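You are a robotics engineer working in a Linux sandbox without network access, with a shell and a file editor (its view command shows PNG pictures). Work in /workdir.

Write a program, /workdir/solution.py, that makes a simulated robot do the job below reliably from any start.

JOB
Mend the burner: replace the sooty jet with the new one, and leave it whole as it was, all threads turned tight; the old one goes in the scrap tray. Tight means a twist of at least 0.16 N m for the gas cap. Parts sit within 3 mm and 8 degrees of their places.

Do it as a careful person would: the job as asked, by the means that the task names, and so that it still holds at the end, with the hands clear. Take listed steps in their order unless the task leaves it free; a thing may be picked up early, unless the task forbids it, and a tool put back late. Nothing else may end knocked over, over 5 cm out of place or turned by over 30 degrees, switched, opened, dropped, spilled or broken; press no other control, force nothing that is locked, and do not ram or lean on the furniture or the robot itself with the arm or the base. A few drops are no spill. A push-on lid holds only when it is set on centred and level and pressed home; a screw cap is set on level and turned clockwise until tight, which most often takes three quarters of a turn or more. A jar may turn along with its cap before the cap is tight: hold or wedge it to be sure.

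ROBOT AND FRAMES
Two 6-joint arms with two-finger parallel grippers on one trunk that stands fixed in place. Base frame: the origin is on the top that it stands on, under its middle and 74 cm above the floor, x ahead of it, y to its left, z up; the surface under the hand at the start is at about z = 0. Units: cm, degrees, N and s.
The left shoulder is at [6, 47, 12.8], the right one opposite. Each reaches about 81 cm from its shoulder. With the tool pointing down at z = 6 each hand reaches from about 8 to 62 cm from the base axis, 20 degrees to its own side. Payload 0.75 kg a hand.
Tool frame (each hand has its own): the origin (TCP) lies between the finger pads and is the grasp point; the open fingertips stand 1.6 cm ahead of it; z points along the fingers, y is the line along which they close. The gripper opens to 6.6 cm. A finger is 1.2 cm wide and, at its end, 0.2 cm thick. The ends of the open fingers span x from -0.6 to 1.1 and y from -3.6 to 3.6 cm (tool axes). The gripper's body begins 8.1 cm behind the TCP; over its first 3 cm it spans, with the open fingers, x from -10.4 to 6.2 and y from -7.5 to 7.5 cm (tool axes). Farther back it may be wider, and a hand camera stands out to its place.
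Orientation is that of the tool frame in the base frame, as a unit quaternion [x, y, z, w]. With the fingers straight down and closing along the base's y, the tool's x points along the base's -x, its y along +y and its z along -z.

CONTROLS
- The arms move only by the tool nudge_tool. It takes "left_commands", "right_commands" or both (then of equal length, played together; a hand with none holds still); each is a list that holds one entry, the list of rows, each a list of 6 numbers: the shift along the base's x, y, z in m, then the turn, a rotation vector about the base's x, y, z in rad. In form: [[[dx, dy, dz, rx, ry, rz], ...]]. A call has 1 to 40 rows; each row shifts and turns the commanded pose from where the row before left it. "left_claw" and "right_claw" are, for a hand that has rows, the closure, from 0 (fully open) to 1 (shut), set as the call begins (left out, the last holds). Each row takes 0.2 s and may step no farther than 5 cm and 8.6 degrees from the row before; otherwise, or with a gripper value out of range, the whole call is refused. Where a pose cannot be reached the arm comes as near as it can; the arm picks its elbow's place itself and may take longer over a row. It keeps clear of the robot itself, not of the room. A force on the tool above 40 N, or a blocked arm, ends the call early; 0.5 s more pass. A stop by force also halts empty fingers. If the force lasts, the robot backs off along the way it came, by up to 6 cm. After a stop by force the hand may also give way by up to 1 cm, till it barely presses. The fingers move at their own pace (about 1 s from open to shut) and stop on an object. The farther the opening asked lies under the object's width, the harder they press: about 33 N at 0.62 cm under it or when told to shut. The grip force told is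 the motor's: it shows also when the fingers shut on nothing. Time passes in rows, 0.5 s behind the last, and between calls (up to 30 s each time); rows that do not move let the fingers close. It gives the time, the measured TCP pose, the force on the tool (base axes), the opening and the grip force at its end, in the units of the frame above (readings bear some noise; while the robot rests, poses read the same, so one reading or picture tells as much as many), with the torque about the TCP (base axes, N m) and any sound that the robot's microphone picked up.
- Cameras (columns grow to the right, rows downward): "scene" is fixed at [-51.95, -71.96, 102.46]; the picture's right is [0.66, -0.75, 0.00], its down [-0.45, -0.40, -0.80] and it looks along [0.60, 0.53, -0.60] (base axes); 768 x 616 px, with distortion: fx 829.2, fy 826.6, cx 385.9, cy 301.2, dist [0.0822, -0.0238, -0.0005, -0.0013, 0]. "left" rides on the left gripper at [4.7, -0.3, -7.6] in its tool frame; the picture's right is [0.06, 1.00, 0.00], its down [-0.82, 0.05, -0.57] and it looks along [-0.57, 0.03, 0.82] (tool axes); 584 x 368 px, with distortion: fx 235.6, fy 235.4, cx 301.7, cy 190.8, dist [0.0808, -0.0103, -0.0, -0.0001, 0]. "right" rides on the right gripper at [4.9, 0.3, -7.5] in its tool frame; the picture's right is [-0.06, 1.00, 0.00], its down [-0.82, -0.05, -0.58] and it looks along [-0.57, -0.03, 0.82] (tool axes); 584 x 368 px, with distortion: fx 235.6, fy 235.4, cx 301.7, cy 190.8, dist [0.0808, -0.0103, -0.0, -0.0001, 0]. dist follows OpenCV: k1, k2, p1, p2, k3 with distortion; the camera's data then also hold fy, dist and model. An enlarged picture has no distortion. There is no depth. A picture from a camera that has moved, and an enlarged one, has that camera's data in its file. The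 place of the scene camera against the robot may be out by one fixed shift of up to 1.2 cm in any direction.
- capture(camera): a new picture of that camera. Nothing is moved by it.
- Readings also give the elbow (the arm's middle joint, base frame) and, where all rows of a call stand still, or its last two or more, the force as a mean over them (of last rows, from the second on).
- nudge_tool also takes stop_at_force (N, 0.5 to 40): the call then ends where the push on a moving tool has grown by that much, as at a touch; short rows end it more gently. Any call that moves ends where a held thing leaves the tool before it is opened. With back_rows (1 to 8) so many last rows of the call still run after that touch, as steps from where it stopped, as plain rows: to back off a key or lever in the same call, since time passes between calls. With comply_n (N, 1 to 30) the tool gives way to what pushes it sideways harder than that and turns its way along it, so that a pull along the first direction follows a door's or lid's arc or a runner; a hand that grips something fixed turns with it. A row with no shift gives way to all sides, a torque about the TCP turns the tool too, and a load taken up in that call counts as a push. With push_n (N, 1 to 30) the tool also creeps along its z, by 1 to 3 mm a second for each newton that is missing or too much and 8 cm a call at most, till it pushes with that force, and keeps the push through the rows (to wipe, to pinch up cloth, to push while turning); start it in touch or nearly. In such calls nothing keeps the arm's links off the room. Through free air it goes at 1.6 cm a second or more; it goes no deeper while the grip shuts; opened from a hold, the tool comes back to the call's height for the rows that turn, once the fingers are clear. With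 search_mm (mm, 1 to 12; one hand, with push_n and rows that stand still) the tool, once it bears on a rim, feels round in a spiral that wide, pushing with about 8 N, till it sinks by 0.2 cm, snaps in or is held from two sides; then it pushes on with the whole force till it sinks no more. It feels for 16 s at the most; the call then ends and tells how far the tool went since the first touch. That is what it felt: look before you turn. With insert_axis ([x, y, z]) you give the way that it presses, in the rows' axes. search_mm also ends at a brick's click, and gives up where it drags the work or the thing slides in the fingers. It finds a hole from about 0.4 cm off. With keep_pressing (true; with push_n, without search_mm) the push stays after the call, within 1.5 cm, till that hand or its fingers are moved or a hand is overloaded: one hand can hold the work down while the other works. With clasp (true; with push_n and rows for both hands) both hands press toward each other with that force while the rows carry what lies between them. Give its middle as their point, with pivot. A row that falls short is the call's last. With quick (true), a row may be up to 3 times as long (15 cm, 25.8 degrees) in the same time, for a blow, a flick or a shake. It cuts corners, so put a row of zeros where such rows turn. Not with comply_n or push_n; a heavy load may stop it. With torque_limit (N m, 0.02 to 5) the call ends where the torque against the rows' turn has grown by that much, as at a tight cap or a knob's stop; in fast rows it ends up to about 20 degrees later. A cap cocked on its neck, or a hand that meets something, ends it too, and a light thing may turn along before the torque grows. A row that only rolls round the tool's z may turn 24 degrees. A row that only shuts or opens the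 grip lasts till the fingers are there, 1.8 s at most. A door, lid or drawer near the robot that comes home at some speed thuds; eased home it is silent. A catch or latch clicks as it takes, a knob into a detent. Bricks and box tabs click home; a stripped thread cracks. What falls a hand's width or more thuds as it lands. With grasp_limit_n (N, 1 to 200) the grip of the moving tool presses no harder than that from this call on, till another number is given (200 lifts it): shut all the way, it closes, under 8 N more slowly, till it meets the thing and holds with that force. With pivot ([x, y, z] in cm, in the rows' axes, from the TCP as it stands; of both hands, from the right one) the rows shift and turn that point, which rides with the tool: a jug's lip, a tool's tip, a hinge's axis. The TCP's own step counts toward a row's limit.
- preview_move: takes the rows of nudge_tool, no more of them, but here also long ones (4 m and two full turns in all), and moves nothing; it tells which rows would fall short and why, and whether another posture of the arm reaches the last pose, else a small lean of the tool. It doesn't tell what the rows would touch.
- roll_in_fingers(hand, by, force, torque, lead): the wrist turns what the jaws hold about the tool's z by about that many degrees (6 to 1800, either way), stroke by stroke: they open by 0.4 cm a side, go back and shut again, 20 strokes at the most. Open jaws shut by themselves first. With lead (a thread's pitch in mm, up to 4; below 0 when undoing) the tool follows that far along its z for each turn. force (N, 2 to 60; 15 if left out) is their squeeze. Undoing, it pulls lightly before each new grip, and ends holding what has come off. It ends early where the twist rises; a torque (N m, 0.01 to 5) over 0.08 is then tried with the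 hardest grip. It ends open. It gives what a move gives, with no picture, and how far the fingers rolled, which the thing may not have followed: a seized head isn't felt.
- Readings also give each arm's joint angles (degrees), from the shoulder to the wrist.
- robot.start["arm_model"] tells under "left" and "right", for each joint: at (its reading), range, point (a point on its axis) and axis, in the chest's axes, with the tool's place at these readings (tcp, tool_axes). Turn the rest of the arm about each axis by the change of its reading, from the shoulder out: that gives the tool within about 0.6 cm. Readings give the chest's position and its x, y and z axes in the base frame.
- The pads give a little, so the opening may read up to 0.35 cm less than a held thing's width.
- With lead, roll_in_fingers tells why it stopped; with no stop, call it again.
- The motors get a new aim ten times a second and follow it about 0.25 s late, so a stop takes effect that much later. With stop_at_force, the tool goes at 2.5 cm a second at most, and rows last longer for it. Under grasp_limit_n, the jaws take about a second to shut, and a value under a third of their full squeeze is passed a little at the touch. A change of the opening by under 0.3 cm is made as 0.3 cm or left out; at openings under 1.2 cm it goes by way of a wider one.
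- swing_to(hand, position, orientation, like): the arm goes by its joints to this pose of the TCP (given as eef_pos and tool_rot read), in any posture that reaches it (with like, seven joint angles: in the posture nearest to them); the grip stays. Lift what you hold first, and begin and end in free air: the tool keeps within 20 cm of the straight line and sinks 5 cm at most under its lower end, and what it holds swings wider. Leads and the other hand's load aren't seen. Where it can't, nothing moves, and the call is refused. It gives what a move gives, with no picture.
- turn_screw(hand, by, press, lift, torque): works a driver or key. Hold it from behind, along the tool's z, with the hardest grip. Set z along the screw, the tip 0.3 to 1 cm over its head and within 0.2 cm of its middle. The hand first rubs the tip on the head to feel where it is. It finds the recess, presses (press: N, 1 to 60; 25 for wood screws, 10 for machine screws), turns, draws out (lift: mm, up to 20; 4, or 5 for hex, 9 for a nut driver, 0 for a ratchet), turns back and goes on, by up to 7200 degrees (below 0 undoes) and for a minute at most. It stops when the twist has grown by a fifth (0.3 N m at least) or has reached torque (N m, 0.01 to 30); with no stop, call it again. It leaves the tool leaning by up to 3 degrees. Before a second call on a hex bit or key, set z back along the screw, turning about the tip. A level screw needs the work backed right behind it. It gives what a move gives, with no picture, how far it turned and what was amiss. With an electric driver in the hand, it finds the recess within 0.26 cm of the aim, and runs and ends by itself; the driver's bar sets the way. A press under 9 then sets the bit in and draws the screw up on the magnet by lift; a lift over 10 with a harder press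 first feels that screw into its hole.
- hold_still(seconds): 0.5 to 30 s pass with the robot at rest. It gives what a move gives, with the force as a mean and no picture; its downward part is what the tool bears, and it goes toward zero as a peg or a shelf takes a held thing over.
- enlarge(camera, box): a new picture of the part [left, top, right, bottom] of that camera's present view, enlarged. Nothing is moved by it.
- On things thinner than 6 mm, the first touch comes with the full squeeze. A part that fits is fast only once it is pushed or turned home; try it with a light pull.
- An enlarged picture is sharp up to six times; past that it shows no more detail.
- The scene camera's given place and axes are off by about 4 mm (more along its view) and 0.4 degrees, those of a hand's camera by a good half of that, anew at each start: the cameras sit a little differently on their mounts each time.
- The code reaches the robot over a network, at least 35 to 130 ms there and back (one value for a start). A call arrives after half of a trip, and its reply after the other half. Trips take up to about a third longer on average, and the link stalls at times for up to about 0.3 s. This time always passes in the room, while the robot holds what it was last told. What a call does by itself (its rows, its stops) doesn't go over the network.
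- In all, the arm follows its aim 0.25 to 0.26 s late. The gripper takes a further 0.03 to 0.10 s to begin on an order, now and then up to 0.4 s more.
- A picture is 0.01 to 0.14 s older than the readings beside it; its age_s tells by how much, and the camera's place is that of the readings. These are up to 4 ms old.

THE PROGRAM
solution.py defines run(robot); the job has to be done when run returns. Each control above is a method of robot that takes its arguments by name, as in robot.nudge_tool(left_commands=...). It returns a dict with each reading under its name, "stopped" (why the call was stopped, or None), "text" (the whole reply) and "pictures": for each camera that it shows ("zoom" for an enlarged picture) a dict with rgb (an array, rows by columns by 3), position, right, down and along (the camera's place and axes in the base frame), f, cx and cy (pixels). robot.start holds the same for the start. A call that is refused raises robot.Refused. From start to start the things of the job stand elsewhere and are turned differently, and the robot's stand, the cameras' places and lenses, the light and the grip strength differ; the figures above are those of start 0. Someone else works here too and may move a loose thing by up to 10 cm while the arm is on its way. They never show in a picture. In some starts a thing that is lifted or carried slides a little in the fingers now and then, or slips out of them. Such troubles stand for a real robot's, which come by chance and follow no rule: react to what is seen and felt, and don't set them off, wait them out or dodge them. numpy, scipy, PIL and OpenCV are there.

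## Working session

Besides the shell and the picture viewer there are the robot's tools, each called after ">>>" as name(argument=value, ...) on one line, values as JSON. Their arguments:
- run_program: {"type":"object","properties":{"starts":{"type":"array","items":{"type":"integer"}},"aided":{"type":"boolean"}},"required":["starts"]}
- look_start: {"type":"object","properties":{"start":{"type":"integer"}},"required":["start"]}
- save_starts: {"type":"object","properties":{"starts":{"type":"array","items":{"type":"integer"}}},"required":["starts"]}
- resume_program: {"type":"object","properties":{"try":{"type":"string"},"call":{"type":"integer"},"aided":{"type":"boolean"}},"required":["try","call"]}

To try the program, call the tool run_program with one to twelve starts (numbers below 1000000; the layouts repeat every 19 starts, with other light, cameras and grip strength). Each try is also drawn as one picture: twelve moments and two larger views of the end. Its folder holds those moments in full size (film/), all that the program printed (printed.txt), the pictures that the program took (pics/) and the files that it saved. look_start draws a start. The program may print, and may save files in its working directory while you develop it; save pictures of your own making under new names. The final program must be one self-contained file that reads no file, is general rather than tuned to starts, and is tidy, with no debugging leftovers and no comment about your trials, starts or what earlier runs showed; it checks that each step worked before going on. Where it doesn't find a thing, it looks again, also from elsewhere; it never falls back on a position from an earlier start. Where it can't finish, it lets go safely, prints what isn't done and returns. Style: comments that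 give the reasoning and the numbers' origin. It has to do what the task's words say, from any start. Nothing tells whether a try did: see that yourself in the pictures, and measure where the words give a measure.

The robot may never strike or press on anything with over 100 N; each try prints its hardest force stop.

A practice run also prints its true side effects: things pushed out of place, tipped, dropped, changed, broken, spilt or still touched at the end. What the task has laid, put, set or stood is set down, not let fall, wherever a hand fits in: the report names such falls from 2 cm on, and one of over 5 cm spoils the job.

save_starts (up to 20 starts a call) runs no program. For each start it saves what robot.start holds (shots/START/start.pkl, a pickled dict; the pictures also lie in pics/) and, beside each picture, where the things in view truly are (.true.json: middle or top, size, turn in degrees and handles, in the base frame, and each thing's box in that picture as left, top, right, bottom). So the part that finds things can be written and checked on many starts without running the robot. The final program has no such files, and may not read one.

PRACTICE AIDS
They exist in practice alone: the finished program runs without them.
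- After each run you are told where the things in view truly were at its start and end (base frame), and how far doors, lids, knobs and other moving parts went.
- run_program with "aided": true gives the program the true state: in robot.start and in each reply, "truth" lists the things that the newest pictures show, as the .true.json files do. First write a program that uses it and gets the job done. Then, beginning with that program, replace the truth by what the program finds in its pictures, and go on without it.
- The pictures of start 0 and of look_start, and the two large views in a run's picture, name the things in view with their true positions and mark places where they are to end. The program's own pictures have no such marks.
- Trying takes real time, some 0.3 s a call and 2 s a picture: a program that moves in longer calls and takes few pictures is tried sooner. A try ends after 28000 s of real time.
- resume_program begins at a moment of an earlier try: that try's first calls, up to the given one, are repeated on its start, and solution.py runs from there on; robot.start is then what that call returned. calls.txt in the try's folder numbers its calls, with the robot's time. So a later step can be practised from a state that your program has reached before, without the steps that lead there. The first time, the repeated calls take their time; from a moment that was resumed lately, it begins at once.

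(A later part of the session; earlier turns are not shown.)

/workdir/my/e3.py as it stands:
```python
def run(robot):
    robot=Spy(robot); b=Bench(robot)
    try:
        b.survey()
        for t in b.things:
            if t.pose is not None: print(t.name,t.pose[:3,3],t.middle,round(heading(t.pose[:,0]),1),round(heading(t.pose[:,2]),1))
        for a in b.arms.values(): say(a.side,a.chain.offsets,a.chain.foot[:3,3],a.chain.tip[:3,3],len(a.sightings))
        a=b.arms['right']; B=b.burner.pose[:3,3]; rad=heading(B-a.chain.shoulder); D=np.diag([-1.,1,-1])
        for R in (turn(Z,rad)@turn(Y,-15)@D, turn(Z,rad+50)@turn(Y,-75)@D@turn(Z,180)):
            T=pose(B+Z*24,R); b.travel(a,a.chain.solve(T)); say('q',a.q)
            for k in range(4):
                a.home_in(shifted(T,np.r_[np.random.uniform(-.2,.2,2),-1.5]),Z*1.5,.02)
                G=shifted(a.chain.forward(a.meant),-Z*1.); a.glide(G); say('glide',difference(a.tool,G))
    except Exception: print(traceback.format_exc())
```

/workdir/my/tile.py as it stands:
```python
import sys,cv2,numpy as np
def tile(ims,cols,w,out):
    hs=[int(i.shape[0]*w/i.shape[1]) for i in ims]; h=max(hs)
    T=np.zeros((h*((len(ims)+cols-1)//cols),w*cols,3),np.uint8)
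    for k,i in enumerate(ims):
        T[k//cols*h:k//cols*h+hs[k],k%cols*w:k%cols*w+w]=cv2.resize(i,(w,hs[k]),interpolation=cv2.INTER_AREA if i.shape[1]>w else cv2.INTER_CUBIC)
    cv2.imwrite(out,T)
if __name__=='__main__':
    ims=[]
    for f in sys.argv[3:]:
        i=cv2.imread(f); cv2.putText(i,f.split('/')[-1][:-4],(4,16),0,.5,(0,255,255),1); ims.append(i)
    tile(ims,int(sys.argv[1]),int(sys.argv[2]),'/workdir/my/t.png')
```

```bash
cd /workdir && wc -l src/*.py my/dbg.py my/dev.py my/e3.py
```

```text
   73 src/10_geom.py
  337 src/20_fit.py
   60 src/25_things.py
  168 src/30_kin.py
  182 src/40_arm.py
  248 src/50_see.py
   61 my/dbg.py
   30 my/dev.py
   14 my/e3.py
 1173 total
```

```bash
cd /workdir && cat src/10_geom.py src/20_fit.py
```

```text
import cv2
import numpy as np
from scipy.optimize import least_squares
from scipy.spatial import ConvexHull
from scipy.spatial.transform import Rotation

# ------------------------------------------------------------------------------------------------
# Poses are 4 x 4 matrices, lengths are in cm and angles in degrees unless said otherwise.
# ------------------------------------------------------------------------------------------------
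X, Y, Z = np.eye(3)


def unit(v):
    v = np.asarray(v, float)
    return v / np.maximum(np.linalg.norm(v, axis=-1, keepdims=True), 1e-12)


def turn(axis, degrees):
    return Rotation.from_rotvec(unit(axis) * np.radians(degrees)).as_matrix()


def pose(position=(0, 0, 0), axes=np.eye(3)):
    T = np.eye(4)
    T[:3, :3], T[:3, 3] = axes, position
    return T


def inv(T):
    return pose(-T[:3, :3].T @ T[:3, 3], T[:3, :3].T)


def apply(T, points):
    return np.asarray(points, float) @ T[:3, :3].T + T[:3, 3]


def shifted(T, by):
    """One pose or an array of them, shifted."""
    T = T.copy()
    T[..., :3, 3] += by
    return T


def rotvec(R):
    """The turn of a rotation matrix (or of a pose), in radians."""
    return Rotation.from_matrix(R[:3, :3]).as_rotvec()


def turned(T, by, about):
    """T turned by a rotation vector (radians) about a point."""
    R = Rotation.from_rotvec(by).as_matrix()
    return pose(about - R @ about, R) @ T


def angle(a, b):
    return float(np.degrees(np.arccos(np.clip(unit(a) @ unit(b), -1, 1))))


def swing(a, b):
    """The smallest rotation that takes direction a to direction b."""
    axis = np.cross(a, b)
    if np.linalg.norm(axis) < 1e-9:
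        axis = np.cross(a, X if abs(unit(a)[0]) < 0.9 else Y)
    return turn(axis, angle(a, b))


def heading(v):
    return float(np.degrees(np.arctan2(v[1], v[0])))


def wrap(degrees):
    return (degrees + 180) % 360 - 180


# ------------------------------------------------------------------------------------------------
# Seeing. A thing is a list of convex pieces. Its pose is found by laying the
# outlines of these pieces on the colour edges of one or more pictures.
# ------------------------------------------------------------------------------------------------

# Typical colours (RGB). Only the steps from one to another are used, which hold under any
# colour cast and brightness.
COLOURS = {
    "table": (108, 133, 108), "red": (122, 73, 68), "steel": (128, 130, 132), "iron": (60, 61, 60),
    "hole": (28, 28, 28), "brass": (126, 105, 54), "copper": (142, 94, 66), "soot": (49, 48, 45),
    "finger": (50, 51, 51), "wood": (150, 122, 86), "paper": (182, 186, 178),
}
MATERIALS = list(COLOURS)
# Brightness, red against green, yellow against blue. Brightness counts less: it varies with shading.
OPPONENT = np.array([[0.13, 0.13, 0.13], [1.0, -1.0, 0.0], [0.4, 0.4, -0.8]], np.float32)
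TINTS = np.array(list(COLOURS.values()), float) @ OPPONENT.T


class Cone:
    """A cut cone or cylinder along z. With outline=False it only hides what lies behind it."""

    def __init__(self, material, z0, z1, r0, r1=None, at=(0.0, 0.0), outline=True):
        self.material, self.outline = MATERIALS.index(material), outline
        self.z0, self.z1, self.r0, self.r1 = z0, z1, r0, r0 if r1 is None else r1
        self.at = np.array([*at, 0.0])
        self.slope = (self.r1 - self.r0) / (z1 - z0)
        self.middle = self.at + Z * (z0 + z1) / 2

    def raised(self, by):
        return Cone(MATERIALS[self.material], self.z0 + by, self.z1 + by, self.r0, self.r1)

    def hit(self, eye, rays):
        """How far along each ray it is met; inf for a miss."""
        o = eye - self.at
        dz = np.where(np.abs(rays[:, 2]) < 1e-9, 1e-9, rays[:, 2])
        ends = np.array([(self.z0 - o[2]) / dz, (self.z1 - o[2]) / dz])
        near, far = np.maximum(ends.min(0), 0), ends.max(0)
        r, dr = self.r0 + self.slope * (o[2] - self.z0), self.slope * dz
        a = rays[:, 0] ** 2 + rays[:, 1] ** 2 - dr ** 2 + 1e-12
        b = rays[:, :2] @ o[:2] - r * dr
        c = o[:2] @ o[:2] - r * r
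        real = b * b - a * c > 0
        root = np.sqrt(np.where(real, b * b - a * c, 0))
        t = np.where((near <= far) & ((a * near + 2 * b) * near + c <= 0), near, np.inf)
        for side in ((-b - root) / a, (-b + root) / a):
            t = np.where(real & (side >= near) & (side <= far), np.minimum(t, side), t)
        return t

    def gap(self, points):
        """How far points are from it, taking it at its widest; below 0 inside."""
        out = np.hypot(points[..., 0] - self.at[0], points[..., 1] - self.at[1]) - max(self.r0, self.r1)
        up = np.maximum(self.z0 - points[..., 2], points[..., 2] - self.z1)
        return np.hypot(np.maximum(out, 0), np.maximum(up, 0)) + np.minimum(np.maximum(out, up), 0)

    def edges(self, eye, step):
        """Points on its two rims and on its two side outlines, with the directions of these lines."""
        points, along = [], []
        for z, r in [(self.z0, self.r0), (self.z1, self.r1)][int(self.z1 - self.z0 < 0.02):]:
            w = np.linspace(0, 2 * np.pi, max(12, int(2 * np.pi * r / step)), endpoint=False)
            points.append(np.c_[r * np.cos(w), r * np.sin(w), np.full(len(w), z)])
            along.append(np.c_[-np.sin(w), np.cos(w), 0 * w])
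        o = eye - self.at
        cosine = (self.r0 + self.slope * (o[2] - self.z0)) / max(np.hypot(o[0], o[1]), 1e-9)
        n = int((self.z1 - self.z0) / step + 0.5)
        if abs(cosine) < 1 and n:
            z = self.z0 + (np.arange(n) + 0.5) / n * (self.z1 - self.z0)
            r = self.r0 + self.slope * (z - self.z0)
            for w in np.arctan2(o[1], o[0]) + np.array([1, -1]) * np.arccos(cosine):
                points.append(np.c_[r * np.cos(w), r * np.sin(w), z])
                along.append(np.tile([self.slope * np.cos(w), self.slope * np.sin(w), 1], (n, 1)))
        return np.vstack(points) + self.at, unit(np.vstack(along))


class Hull:
    """The convex hull of some corners; lines are the pairs of corners whose edges are looked for."""

    def __init__(self, material, corners, lines=()):
        self.material, self.outline = MATERIALS.index(material), len(lines) > 0
        self.corners, self.lines = np.array(corners, float), lines
        self.middle = self.corners.mean(0)
        self.planes = np.unique(ConvexHull(self.corners).equations.round(9), axis=0)

    def hit(self, eye, rays):
        rate = rays @ self.planes[:, :3].T
        rate = np.where(np.abs(rate) < 1e-9, 1e-9, rate)
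        t = -(self.planes[:, :3] @ eye + self.planes[:, 3]) / rate
        near = np.maximum(np.where(rate < 0, t, -np.inf).max(1), 0)
        return np.where(near <= np.where(rate > 0, t, np.inf).min(1), near, np.inf)

    def gap(self, points):
        """How far points are from it at least; below 0 inside."""
        return (points @ self.planes[:, :3].T + self.planes[:, 3]).max(-1)

    def edges(self, eye, step):
        points, along = [], []
        for i, j in self.lines:
            d = self.corners[j] - self.corners[i]
            n = max(1, int(np.linalg.norm(d) / step + 0.5))
            points.append(self.corners[i] + ((np.arange(n) + 0.5) / n)[:, None] * d)
            along.append(np.tile(unit(d), (n, 1)))
        return np.vstack(points), np.vstack(along)


def prism(material, polygon, z0, z1, outline=True):
    n = len(polygon)
    lines = [pair for i in range(n) for pair in ((i, (i + 1) % n), (n + i, n + (i + 1) % n), (i, n + i))]
    return Hull(material, [(x, y, z) for z in (z0, z1) for x, y in polygon], lines if outline else ())


def box(material, x0, x1, y0, y1, z0, z1, outline=True):
    return prism(material, [(x0, y0), (x1, y0), (x1, y1), (x0, y1)], z0, z1, outline)


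def hexagon(material, flats, z0, z1, at=(0.0, 0.0)):
    """A hexagonal prism, so wide across its flats, with corners along x."""
    w = np.radians(np.arange(0, 360, 60))
    return prism(material, np.c_[np.cos(w), np.sin(w)] * flats / 3 ** 0.5 + at, z0, z1)


def hole(z, r, at=(0.0, 0.0), material="hole"):
    return Cone(material, z - 0.01, z + 0.005, r, at=at)


class Picture:
    """A picture with its lens and its camera's pose (x right, y down, z along the view)."""

    def __init__(self, data):
        self.rgb = np.asarray(data["rgb"])
        self.size = np.array(self.rgb.shape[1::-1])
        self.f = np.array([data["f"], data.get("fy", data["f"])], float)
        self.centre = np.array([data["cx"], data["cy"]], float)
        self.k1, self.k2 = np.asarray(data.get("dist", (0, 0)), float)[:2]
        axes = Rotation.from_matrix(np.array([data["right"], data["down"], data["along"]], float).T)
        self.camera = pose(data["position"], axes.as_matrix())
        self.smooth = cv2.GaussianBlur(self.rgb.astype(np.float32), (0, 0), 0.8)
        self.tint = self.smooth @ OPPONENT.T

    @property
    def eye(self):
        return self.camera[:3, 3]

    def depth(self, points):
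        return (points - self.eye) @ self.camera[:3, 2]

    def bulge(self, flat):
        r2 = np.minimum((flat ** 2).sum(-1, keepdims=True), 4)
        return 1 + self.k1 * r2 + self.k2 * r2 ** 2

    def project(self, points):
        local = (points - self.eye) @ self.camera[:3, :3]
        flat = local[..., :2] / np.maximum(local[..., 2:], 1e-3)
        return flat * self.bulge(flat) * self.f + self.centre

    def rays(self, pixels):
        """The ways from the eye through pixels, each as long as one unit of depth."""
        flat = seen = (np.asarray(pixels, float) - self.centre) / self.f
        for _ in range(6):
            flat = seen / self.bulge(flat)
        return np.concatenate([flat, np.ones_like(flat[..., :1])], -1) @ self.camera[:3, :3].T

    def shows(self, points, margin=4):
        pixels = self.project(points)
        return (self.depth(points) > 1) & ((pixels >= margin) & (pixels < self.size - margin)).all(-1)

    def tint_at(self, pixels):
        return cv2.remap(self.tint, pixels.astype(np.float32), None, cv2.INTER_LINEAR,
                         borderMode=cv2.BORDER_REPLICATE)


def hues(rgb):
    """Red and blue against green, and brightness, as logarithms: the light only adds to these."""
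    r, g, b = np.moveaxis(np.log(np.asarray(rgb, np.float32) + 8), -1, 0)
    return np.stack([r - g, b - g, g], -1)


def likeness(picture, *materials):
    """For each material, a map of how surely a pixel shows it. The green of the bench sets the
    white balance."""
    seen = hues(picture.smooth)
    green = (seen[..., 0] < -0.04) & (seen[..., 1] < -0.08)
    if green.any():
        seen += hues(COLOURS["table"]) - np.median(seen[green], axis=0)
    odds = {name: np.exp(-0.5 * (((seen - hues(rgb)) / np.float32([0.12, 0.1, 0.3])) ** 2).sum(-1))
            for name, rgb in COLOURS.items() if name not in ("iron", "hole", "finger", "steel")}
    return [odds[name] / (sum(odds.values()) + 0.02) for name in materials]


def sample(picture, image, points):
    """The values of an image at the pixels of a table of points; 0 where these are out of view."""
    pixels = picture.project(points).astype(np.float32)
    return cv2.remap(image, pixels, None, cv2.INTER_LINEAR) * picture.shows(points)


def cast(scene, eye, rays):
    """Depth and material of what each ray from the eye meets first among (pieces, pose) pairs."""
    depth, material = np.full(len(rays), np.inf), np.zeros(len(rays), int)
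    for pieces, T in scene:
        origin, local = apply(inv(T), eye), rays @ T[:3, :3]
        for piece in pieces:
            t = piece.hit(origin, local)
            material[t < depth] = piece.material
            depth = np.minimum(depth, t)
    return depth, material


class Outline:
    """The points of a thing's edges that should show in a picture, each with its step in colour."""

    def __init__(self, picture, pieces, T, others=(), spacing=5.0):
        self.picture = picture
        eye = apply(inv(T), picture.eye)
        points, along = map(np.vstack, zip(*(
            piece.edges(eye, spacing * np.linalg.norm(piece.middle - eye) / picture.f[0])
            for piece in pieces if piece.outline)))
        keep = picture.shows(apply(T, points))
        self.points, self.along = points[keep], along[keep]
        pixels, normals = self.place(T)
        rays = picture.rays(np.vstack([pixels - 1.5 * normals, pixels + 1.5 * normals]))
        depth, material = (a.reshape(2, -1) for a in cast([(pieces, T), *others], picture.eye, rays))
        # An edge shows if neither side is covered by something nearer and one side is its own surface.
        own = picture.depth(apply(T, self.points))
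        step = TINTS[material[1]] - TINTS[material[0]]
        keep = (np.abs(depth.min(0) - own) < 0.25 + 12 * own / picture.f[0]) & (np.linalg.norm(step, axis=1) > 11)
        self.points, self.along, self.step = self.points[keep], self.along[keep], unit(step[keep])

    def place(self, T):
        """The pixels of the points, and the outline's normals there."""
        pixels = self.picture.project(apply(T, self.points))
        d = unit(self.picture.project(apply(T, self.points + 0.01 * self.along)) - pixels)
        return pixels, np.c_[-d[:, 1], d[:, 0]]

    def strength(self, pixels, normals, offsets):
        """For each point and offset along its normal: the expected colour step, as a share of the
        brightness there."""
        sideways = np.c_[normals[:, 1], -normals[:, 0]][:, None]
        line = pixels[:, None] + normals[:, None] * np.r_[offsets[0] - 1, offsets, offsets[-1] + 1][:, None]
        tint = sum(self.picture.tint_at(line + k * sideways) for k in (-1.5, 0, 1.5)) / 3
        rise = ((tint[:, 2:] - tint[:, :-2]) * self.step[:, None]).sum(-1)
        return rise / (tint[..., 0].mean(1, keepdims=True) + 8)

    def match(self, T, reach):
        """The nearest good edge within reach (pixels) of each point: its pixel, normal and worth."""
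        pixels, normals = self.place(T)
        offsets = np.arange(-reach - 1, reach + 2.0)
        s = self.strength(pixels, normals, offsets)
        peaks = np.where((s[:, 1:-1] >= s[:, :-2]) & (s[:, 1:-1] > s[:, 2:]), s[:, 1:-1], 0)
        best = 1 + np.argmax(peaks * np.exp(-0.5 * (offsets[1:-1] / reach) ** 2), 1)
        before, top, after = (s[np.arange(len(s)), best + k] for k in (-1, 0, 1))
        fine = np.clip(0.5 * (before - after) / np.minimum(before - 2 * top + after, -1e-6), -0.5, 0.5)
        worth = np.clip((peaks[np.arange(len(s)), best - 1] - 0.04) / 0.14, 0, 1)
        return pixels + (offsets[best] + fine)[:, None] * normals, normals, worth


class Fit:
    """A fitted pose, and the share of the expected outline that was found where that pose puts it."""

    def __init__(self, T, support=0.0):
        self.pose, self.support = T, support


def fit(pictures, pieces, T, pivot, prior, others=(), reaches=(12, 8, 6, 4, 3, 3)):
    """Refines the pose T of a thing. prior(T) gives what else is known of the pose, as misfits in
    standard deviations; pivot is the thing's point to turn about."""
    support = 0.0
    for reach in reaches:
        outlines = [o for o in (Outline(p, pieces, T, others) for p in pictures) if len(o.points) > 15]
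        if not outlines:
            return Fit(T)
        matches = [o.match(T, reach) for o in outlines]
        worth = np.concatenate([m[2] for m in matches])

        def misfit(T):
            return np.concatenate([((o.picture.project(apply(T, o.points)) - pixels) * normals).sum(1)
                                   for o, (pixels, normals, _) in zip(outlines, matches)])

        def moved(x):
            return shifted(turned(T, x[3:], apply(T, pivot)), x[:3])

        for scale in np.array([1.0, 0.7, 0.5, 0.35]) * reach:
            r, p = misfit(T), prior(T)
            probes = [moved(1e-4 * e) for e in np.eye(6)]
            J = np.array([misfit(q) - r for q in probes]).T / 1e-4
            Jp = np.array([prior(q) - p for q in probes]).T / 1e-4
            # Neighbouring points err together, so each counts as if it were good to 2 pixels.
            w = worth / (1 + (r / scale) ** 2) ** 2 / 4
            T = moved(-np.linalg.solve(J.T * w @ J + Jp.T @ Jp + 1e-6 * np.eye(6), J.T @ (w * r) + Jp.T @ p))
        support = float(np.mean(np.minimum(2 * worth, 1) * (np.abs(misfit(T)) < 1.5)))
    return Fit(T, support)


def near(T0, pivot, cm, degrees):
    """A prior that keeps a thing near T0; cm and degrees may be given for each of its own axes."""
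    back = inv(T0)

    def prior(T):
        return np.r_[(apply(back @ T, pivot) - pivot) / cm, np.degrees(rotvec(back @ T)) / degrees]
    return prior


def slide(picture, pieces, T, pivot, cm, others=(), level=False):
    """Slides a thing's whole outline over the picture, by up to cm, and gives the two poses at which
    it lies best on the picture's edges, with their scores. With level the thing keeps its height."""
    outline = Outline(picture, pieces, T, others, spacing=8.0)
    if len(outline.points) < 10:
        return []
    pixels, normals = outline.place(T)
    middle = apply(T, pivot)
    stride = max(1, round(cm * picture.f[0] / picture.depth(middle) / 14))
    steps = np.arange(-14, 15) * stride
    at = pixels[:, None] + np.stack(np.meshgrid(steps, steps), -1).reshape(1, -1, 2)
    ahead, behind = (picture.tint_at(at + k * (1 + stride) * normals[:, None]) for k in (1, -1))
    rise = ((ahead - behind) * outline.step[:, None]).sum(-1) / ((ahead + behind)[..., 0] / 2 + 8)
    score = np.clip(rise, -0.2, 0.6).mean(0).reshape(len(steps), -1).astype(np.float32)
    rows, columns = np.nonzero(score >= cv2.dilate(score, np.ones((5, 5))))
    found = []
    for k in np.argsort(-score[rows, columns])[:2]:
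        ray = picture.rays(picture.project(middle) + steps[[columns[k], rows[k]]])
        depth = (middle[2] - picture.eye[2]) / min(ray[2], -0.1) if level else picture.depth(middle)
        found.append((score[rows[k], columns[k]], shifted(T, picture.eye + depth * ray - middle)))
    return found


def best_fit(pictures, pieces, pivot, guesses, others, reach, level=False, tries=2):
    """The best fit from some guesses (pose, its spread in cm, its spread in degrees), each of which may
    be off by reach (cm)."""
    starts = [(score, T, spread) for T0, *spread in guesses
              for score, T in slide(pictures[0], pieces, T0, pivot, reach, others, level)]
    best = Fit(guesses[0][0])
    for _, T, spread in sorted(starts, key=lambda start: -start[0])[:tries]:
        found = fit(pictures, pieces, T, pivot, near(T, pivot, *spread), others)
        if found.support > best.support:
            best = found
        if best.support > 0.85:
            break
    return best
```

```bash
cd /workdir && cat src/25_things.py src/30_kin.py
```

```text
# ------------------------------------------------------------------------------------------------
# The things, with sizes measured from enlarged pictures. The burner's frame has its origin on the
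# bench under the tube, z up, and the red bracket towards +x. Each loose part has its origin in the
# middle of its lower end and z along its axis.
# ------------------------------------------------------------------------------------------------
NECK_TOP = 13.88
BURNER = [
    box("red", -3.48, 4.99, -6.0, 6.0, 0.06, 0.5),
    hexagon("steel", 1.11, 0.5, 0.92, (0.81, 4.63)), hexagon("steel", 1.11, 0.5, 0.92, (0.81, -4.63)),
    Cone("iron", 0.52, 3.74, 1.47, 1.34), Cone("iron", 3.74, 8.25, 1.09), Cone("red", 5.5, 7.22, 1.6),
    box("red", 3.0, 3.57, -1.34, 1.34, 0.5, 7.31), box("red", 1.0, 3.0, -0.6, 0.6, 5.5, 7.2, outline=False),
    Cone("iron", 8.25, 9.2, 1.45), Cone("iron", 9.2, 10.87, 1.45, 2.76), Cone("iron", 10.87, 11.77, 2.76),
    hole(11.77, 2.3), box("steel", -1.1, 1.1, -2.7, 2.7, 11.77, 12.21),
    Cone("steel", 12.21, 13.72, 1.08), Cone("steel", 13.72, NECK_TOP, 1.08, 0.98), hole(NECK_TOP, 0.615),
]

CAP_SEATED = 12.74          # height of the cap's lower rim when it is screwed home
CAP = [Cone("brass", 0, 1.61, 1.45), Cone("brass", 1.61, 4.33, 1.62), Cone("brass", 4.33, 4.44, 1.5),
       Cone("brass", 4.44, 4.58, 1.5, 1.31), Cone("steel", 4.58, 5.47, 0.6), Cone("steel", 5.47, 6.07, 0.6, 0.45)]

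JET_HEAD, JET_LENGTH = 3.61, 5.02       # where the hexagon begins and ends, from the nose


def jet_shape(material):
    return [Cone(material, 0, 0.28, 0.18, 0.295), Cone(material, 0.28, 1.29, 0.295),
            Cone(material, 1.29, 1.7, 0.295, 0.495), Cone(material, 1.7, JET_HEAD, 0.495),
            hexagon(material, 1.6, JET_HEAD, JET_LENGTH), hole(JET_LENGTH, 0.43)]


NEW_JET, OLD_JET = jet_shape("brass"), jet_shape("soot")

SPIGOT, FILTER_LENGTH = 0.7, 2.23
FILTER = [Cone("steel", 0, 0.08, 0.32, 0.4), Cone("steel", 0.08, SPIGOT, 0.4), Cone("copper", SPIGOT, 2.09, 0.785),
          Cone("copper", 2.09, FILTER_LENGTH, 0.785, 0.68)]

# The wooden rack that is bolted to the bench; its origin lies under its middle hole.
RACK_TOP = 4.38
RACK = [box("wood", -2, 2, -7.52, 7.52, 0, RACK_TOP), box("iron", -1.16, 1.16, -9.73, 9.73, 0, 0.25),
        hole(RACK_TOP, 0.605, (0, 5.02)), hole(RACK_TOP, 0.49), hole(RACK_TOP, 0.605, (0, -5.02))]

TRAY_FLOOR = 0.4
TRAY = [box("red", -5, 5, -6.5, 6.5, 0, TRAY_FLOOR)] + [
    box("red", *sides, 0, 2.8) for sides in ((-5, -4.6, -6.5, 6.5), (4.6, 5, -6.5, 6.5),
                                             (-5, 5, -6.5, -6.1), (-5, 5, 6.1, 6.5))]

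# The leaflet stands like a tent, with its print towards -x.
LEAFLET = [Hull("paper", [(x, y, z) for y in (-21, 21) for x, z in ((-9.65, 0), (0, 26.5), (9.65, 0))])]


def fingers(opening):
    """The two fingers in the tool's frame. Only the edges of their tips are looked for."""
    def section(z, x0, x1, y0, y1):
        return [(x1, y0, z), (x0, y0, z), (x0, y1, z), (x1, y1, z)]

    tip, root = section(1.6, -0.07, 0.93, -0.01, 0.15), section(-1, -1.01, 1.43, 0.25, 1.35)
    back = section(-5, -2.46, 2.5, 0.66, 3.3)
    return [Hull("finger", (np.array(corners) + Y * opening / 2) * (1, side, 1), lines) for side in (1, -1)
            for corners, lines in ((tip + root, [(0, 1), (1, 5), (0, 3), (3, 7)]), (root + back, ()))]


# ------------------------------------------------------------------------------------------------
# Moving. A posture is six angles: waist, shoulder, elbow, forearm roll, wrist pitch and tool roll.
# The elbow is always up and the wrist always bent the same way, so a tool pose has one posture
# and a straight line between two postures never passes the wrist's singular place.
# ------------------------------------------------------------------------------------------------
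def euler(axes, degrees):
    degrees = np.asarray(degrees, float)
    R = Rotation.from_euler(axes, degrees.reshape(-1, len(axes)), degrees=True).as_matrix()
    return R.reshape(*degrees.shape[:-1], 3, 3)


class Chain:
    """An arm's kinematics in the base frame, for one posture or for an array of them."""
    STRAIGHT = turn(Y, 90)      # the tool's axes in the forearm's, with the wrist straight

    def __init__(self, model, chest):
        joints = [0, 1, 3, 4, 5, 6]         # of the seven readings the third is no joint
        self.range = np.array(model["range"], float)[joints]
        self.range[4, 0] = 10
        _, self.shoulder, elbow, _, wrist, _ = np.array(model["point"])[joints] + chest
        links = np.diff([self.shoulder, elbow, wrist, model["tcp"] + chest], axis=0)
        self.upper, self.fore, self.hand = np.linalg.norm(links, axis=1)
        # How steeply the upper arm rises when the shoulder reads 0; the forearm then stands upright.
        ahead = np.cross(model["axis"][1], Z)
        self.rise = heading((links[0] @ ahead, links[0][2])) + model["at"][1]
        self.set_errors(np.zeros(18))

    def set_errors(self, errors):
        """Six joint offsets, then a shift and a turn of the arm's foot, then the same of its tool."""
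        self.offsets = errors[:6]
        self.foot = shifted(turned(np.eye(4), np.radians(errors[9:12]), self.shoulder), errors[6:9])
        self.tip = shifted(turned(np.eye(4), np.radians(errors[15:]), np.zeros(3)), errors[12:15])

    def links(self, q):
        """The elbow, the wrist and the tool's pose."""
        q = q + self.offsets
        upper = euler("ZY", np.stack([q[..., 0], q[..., 1] - self.rise], -1))
        fore = euler("ZY", np.stack([q[..., 0], q[..., 1] + q[..., 2] - 90], -1))
        elbow = self.shoulder + self.upper * upper[..., 0]
        wrist = elbow + self.fore * fore[..., 0]
        T = np.tile(np.eye(4), (*q.shape[:-1], 1, 1))
        T[..., :3, :3] = fore @ euler("XYX", q[..., 3:]) @ self.STRAIGHT
        T[..., :3, 3] = wrist + self.hand * T[..., :3, 2]
        return apply(self.foot, elbow), apply(self.foot, wrist), self.foot @ T @ self.tip

    def forward(self, q):
        return self.links(q)[2]

    def solve(self, T):
        """The posture for a tool pose. Out of reach it is stretched, and slack() is below 0."""
        T = inv(self.foot) @ T @ inv(self.tip)
        x, y, z = np.moveaxis(T[..., :3, 3] - self.hand * T[..., :3, 2] - self.shoulder, -1, 0)
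        cosine = (x * x + y * y + z * z - self.upper ** 2 - self.fore ** 2) / (2 * self.upper * self.fore)
        bend = np.arccos(np.clip(cosine, -1, 1))
        rise = np.arctan2(z, np.hypot(x, y)) + np.arctan2(self.fore * np.sin(bend),
                                                          self.upper + self.fore * np.cos(bend))
        waist, rise, bend = np.degrees([np.arctan2(y, x), rise, bend])
        fore = euler("ZY", np.stack([waist, bend - rise], -1))
        wrist = Rotation.from_matrix((fore.swapaxes(-1, -2) @ T[..., :3, :3] @ self.STRAIGHT.T).reshape(-1, 3, 3))
        return np.concatenate([np.stack([waist, self.rise - rise, bend + 90 - self.rise], -1),
                               wrist.as_euler("XYX", degrees=True).reshape(*waist.shape, 3)], -1) - self.offsets

    def slack(self, q):
        """Degrees to the nearest joint stop, to a nearly straight wrist or to a nearly straight elbow."""
        ends = np.minimum(q - self.range[:, 0], self.range[:, 1] - q).min(-1)
        return np.minimum(ends, q[..., 2] - (90 - self.rise) - 12)

    def balls(self, q, hand):
        """Centres and radii of balls that cover the arm; hand holds the balls that ride on the tool."""
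        elbow, wrist, T = self.links(q)
        riding = hand[:, :3] @ T[..., :3, :3].swapaxes(-1, -2) + T[..., None, :3, 3]
        share = np.linspace(0, 1, 7)[:, None]
        upper = self.shoulder + share[4:] * (elbow - self.shoulder)[..., None, :]
        fore = elbow[..., None, :] + share[1:] * (wrist - elbow)[..., None, :]
        return np.concatenate([riding, upper, fore], -2), np.r_[hand[:, 3], [6.0] * 3, [5.0] * 6]


def hand_balls(opening):
    """x, y, z and radius of balls on the tool. The radii hold a margin for the error of the
    readings, which grows from nothing at the fingertips to about 1 cm at the gripper's body."""
    finger = [(x, opening / 2 + y, z, r) for x, y, z, r in (
        (-0.5, 0.1, 1.5, 0.1), (0.2, 0.1, 1.5, 0.1), (0.85, 0.1, 1.5, 0.1), (-0.4, 0.3, 0.5, 0.3),
        (0.85, 0.3, 0.5, 0.3), (-0.4, 0.75, -0.8, 0.7), (0.9, 0.75, -0.8, 0.7), (-0.7, 1.3, -2.8, 1.3),
        (1.0, 1.3, -2.8, 1.3), (-1.0, 1.8, -5.2, 2.1), (1.1, 1.8, -5.2, 2.1), (-1.0, 2.0, -7.5, 2.4),
        (1.1, 2.0, -7.5, 2.4))]
    rail = [(x, y, -9.8, 2.6) for x in (-1.5, 1.5) for y in (-5.9, -3, 0, 3, 5.9)]
    motor = [(0, 0, z, 4.2) for z in (-13, -16.5)]
    cameras = [(5.0, 0, -8.2, 2.4), (3, 0, -10.5, 2.2), (-8.8, 0, -11.6, 3.7), (-5, 0, -13, 3.0)]
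    return np.array(finger + [(x, -y, z, r) for x, y, z, r in finger] + rail + motor + cameras)


def gaps(centres, radii, scene):
    """How far each ball is from the bench and from a list of (pieces, pose)."""
    gap = centres[..., 2].copy()
    for pieces, T in scene:
        local = apply(inv(T), centres)
        for piece in pieces:
            np.minimum(gap, piece.gap(local), out=gap)
    return gap - radii


def difference(T, T0):
    """The shift (cm) and turn (degrees) that lead from T0 to T."""
    return np.r_[T[:3, 3] - T0[:3, 3], np.degrees(rotvec(T[:3, :3] @ T0[:3, :3].T))]


def between(T0, T, share):
    d = share * difference(T, T0)
    return shifted(turned(T0, np.radians(d[3:]), T0[:3, 3]), d[:3])


def paced(poses, cm, degrees):
    """Poses along a finely sampled path, one a row, no farther apart than cm and degrees, with a
    soft start and end."""
    steps = np.array([difference(b, a) for a, b in zip(poses, poses[1:])])
    rows = np.maximum(np.linalg.norm(steps[:, :3], axis=1) / cm, np.linalg.norm(steps[:, 3:], axis=1) / degrees)
    done = np.r_[0, np.cumsum(rows + 1e-9)]
    n = int(np.ceil(done[-1] + 1.2))
    speed = np.minimum(1, 0.4 * np.minimum(np.arange(n) + 1, n - np.arange(n)))
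    at = np.interp(np.cumsum(speed) / speed.sum() * done[-1], done, np.arange(len(poses)))
    return [between(poses[k], poses[k + 1], a - k) for a in at for k in [min(int(a), len(poses) - 2)]]


def route(start, end, clearance, ranges):
    """Postures that lead from start to end, or None. clearance gives the least gap for each of an
    array of postures. The way keeps 3 cm clear, and less only near an end that is itself closer."""
    ends = np.array([start, end])
    at_ends = clearance(ends)
    weights = np.array([0.7, 0.7, 0.6, 0.3, 0.35, 0.15])     # cm at the hand for one degree

    def apart(a, b):
        return np.linalg.norm((a - b) * weights, axis=-1)

    def free(q):
        wanted = np.minimum(3.0, (at_ends - 0.2 + 0.1 * apart(q[:, None], ends)).min(1))
        return clearance(q) >= wanted

    def line(a, b):
        return np.linspace(a, b, 2 + int(apart(a, b) / 1.5))

    if free(line(start, end)).all():
        return line(start, end)
    rng = np.random.default_rng(0)
    # Two trees grow from the ends through random postures, the nearest ones first, till they meet.
    trees = [(start, None)], [(end, None)]
    for spread in (10, 20, 35, 50):
        tries = start + rng.random((80, 1)) * (end - start) + rng.normal(0, spread, (80, 6))
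        tries = np.clip(tries, ranges[:, 0] + 5, ranges[:, 1] - 5)
        tries = tries[free(tries)]
        for q in tries[np.argsort(apart(tries, start) + apart(tries, end))]:
            links = []
            for tree in trees:
                nearest = sorted(tree[1:], key=lambda node: apart(node[0], q))[:2]
                parent = next((node for node in tree[:1] + nearest if free(line(node[0], q)).all()), None)
                if parent:
                    tree.append((q, parent))
                    links.append(tree[-1])
            if len(links) == 2:
                halves = [[], []]
                for half, node in zip(halves, links):
                    while node:
                        half.append(node[0])
                        node = node[1]
                corners = halves[0][::-1] + halves[1][1:]
                return np.vstack([line(a, b) for a, b in zip(corners, corners[1:])])
    return None
```

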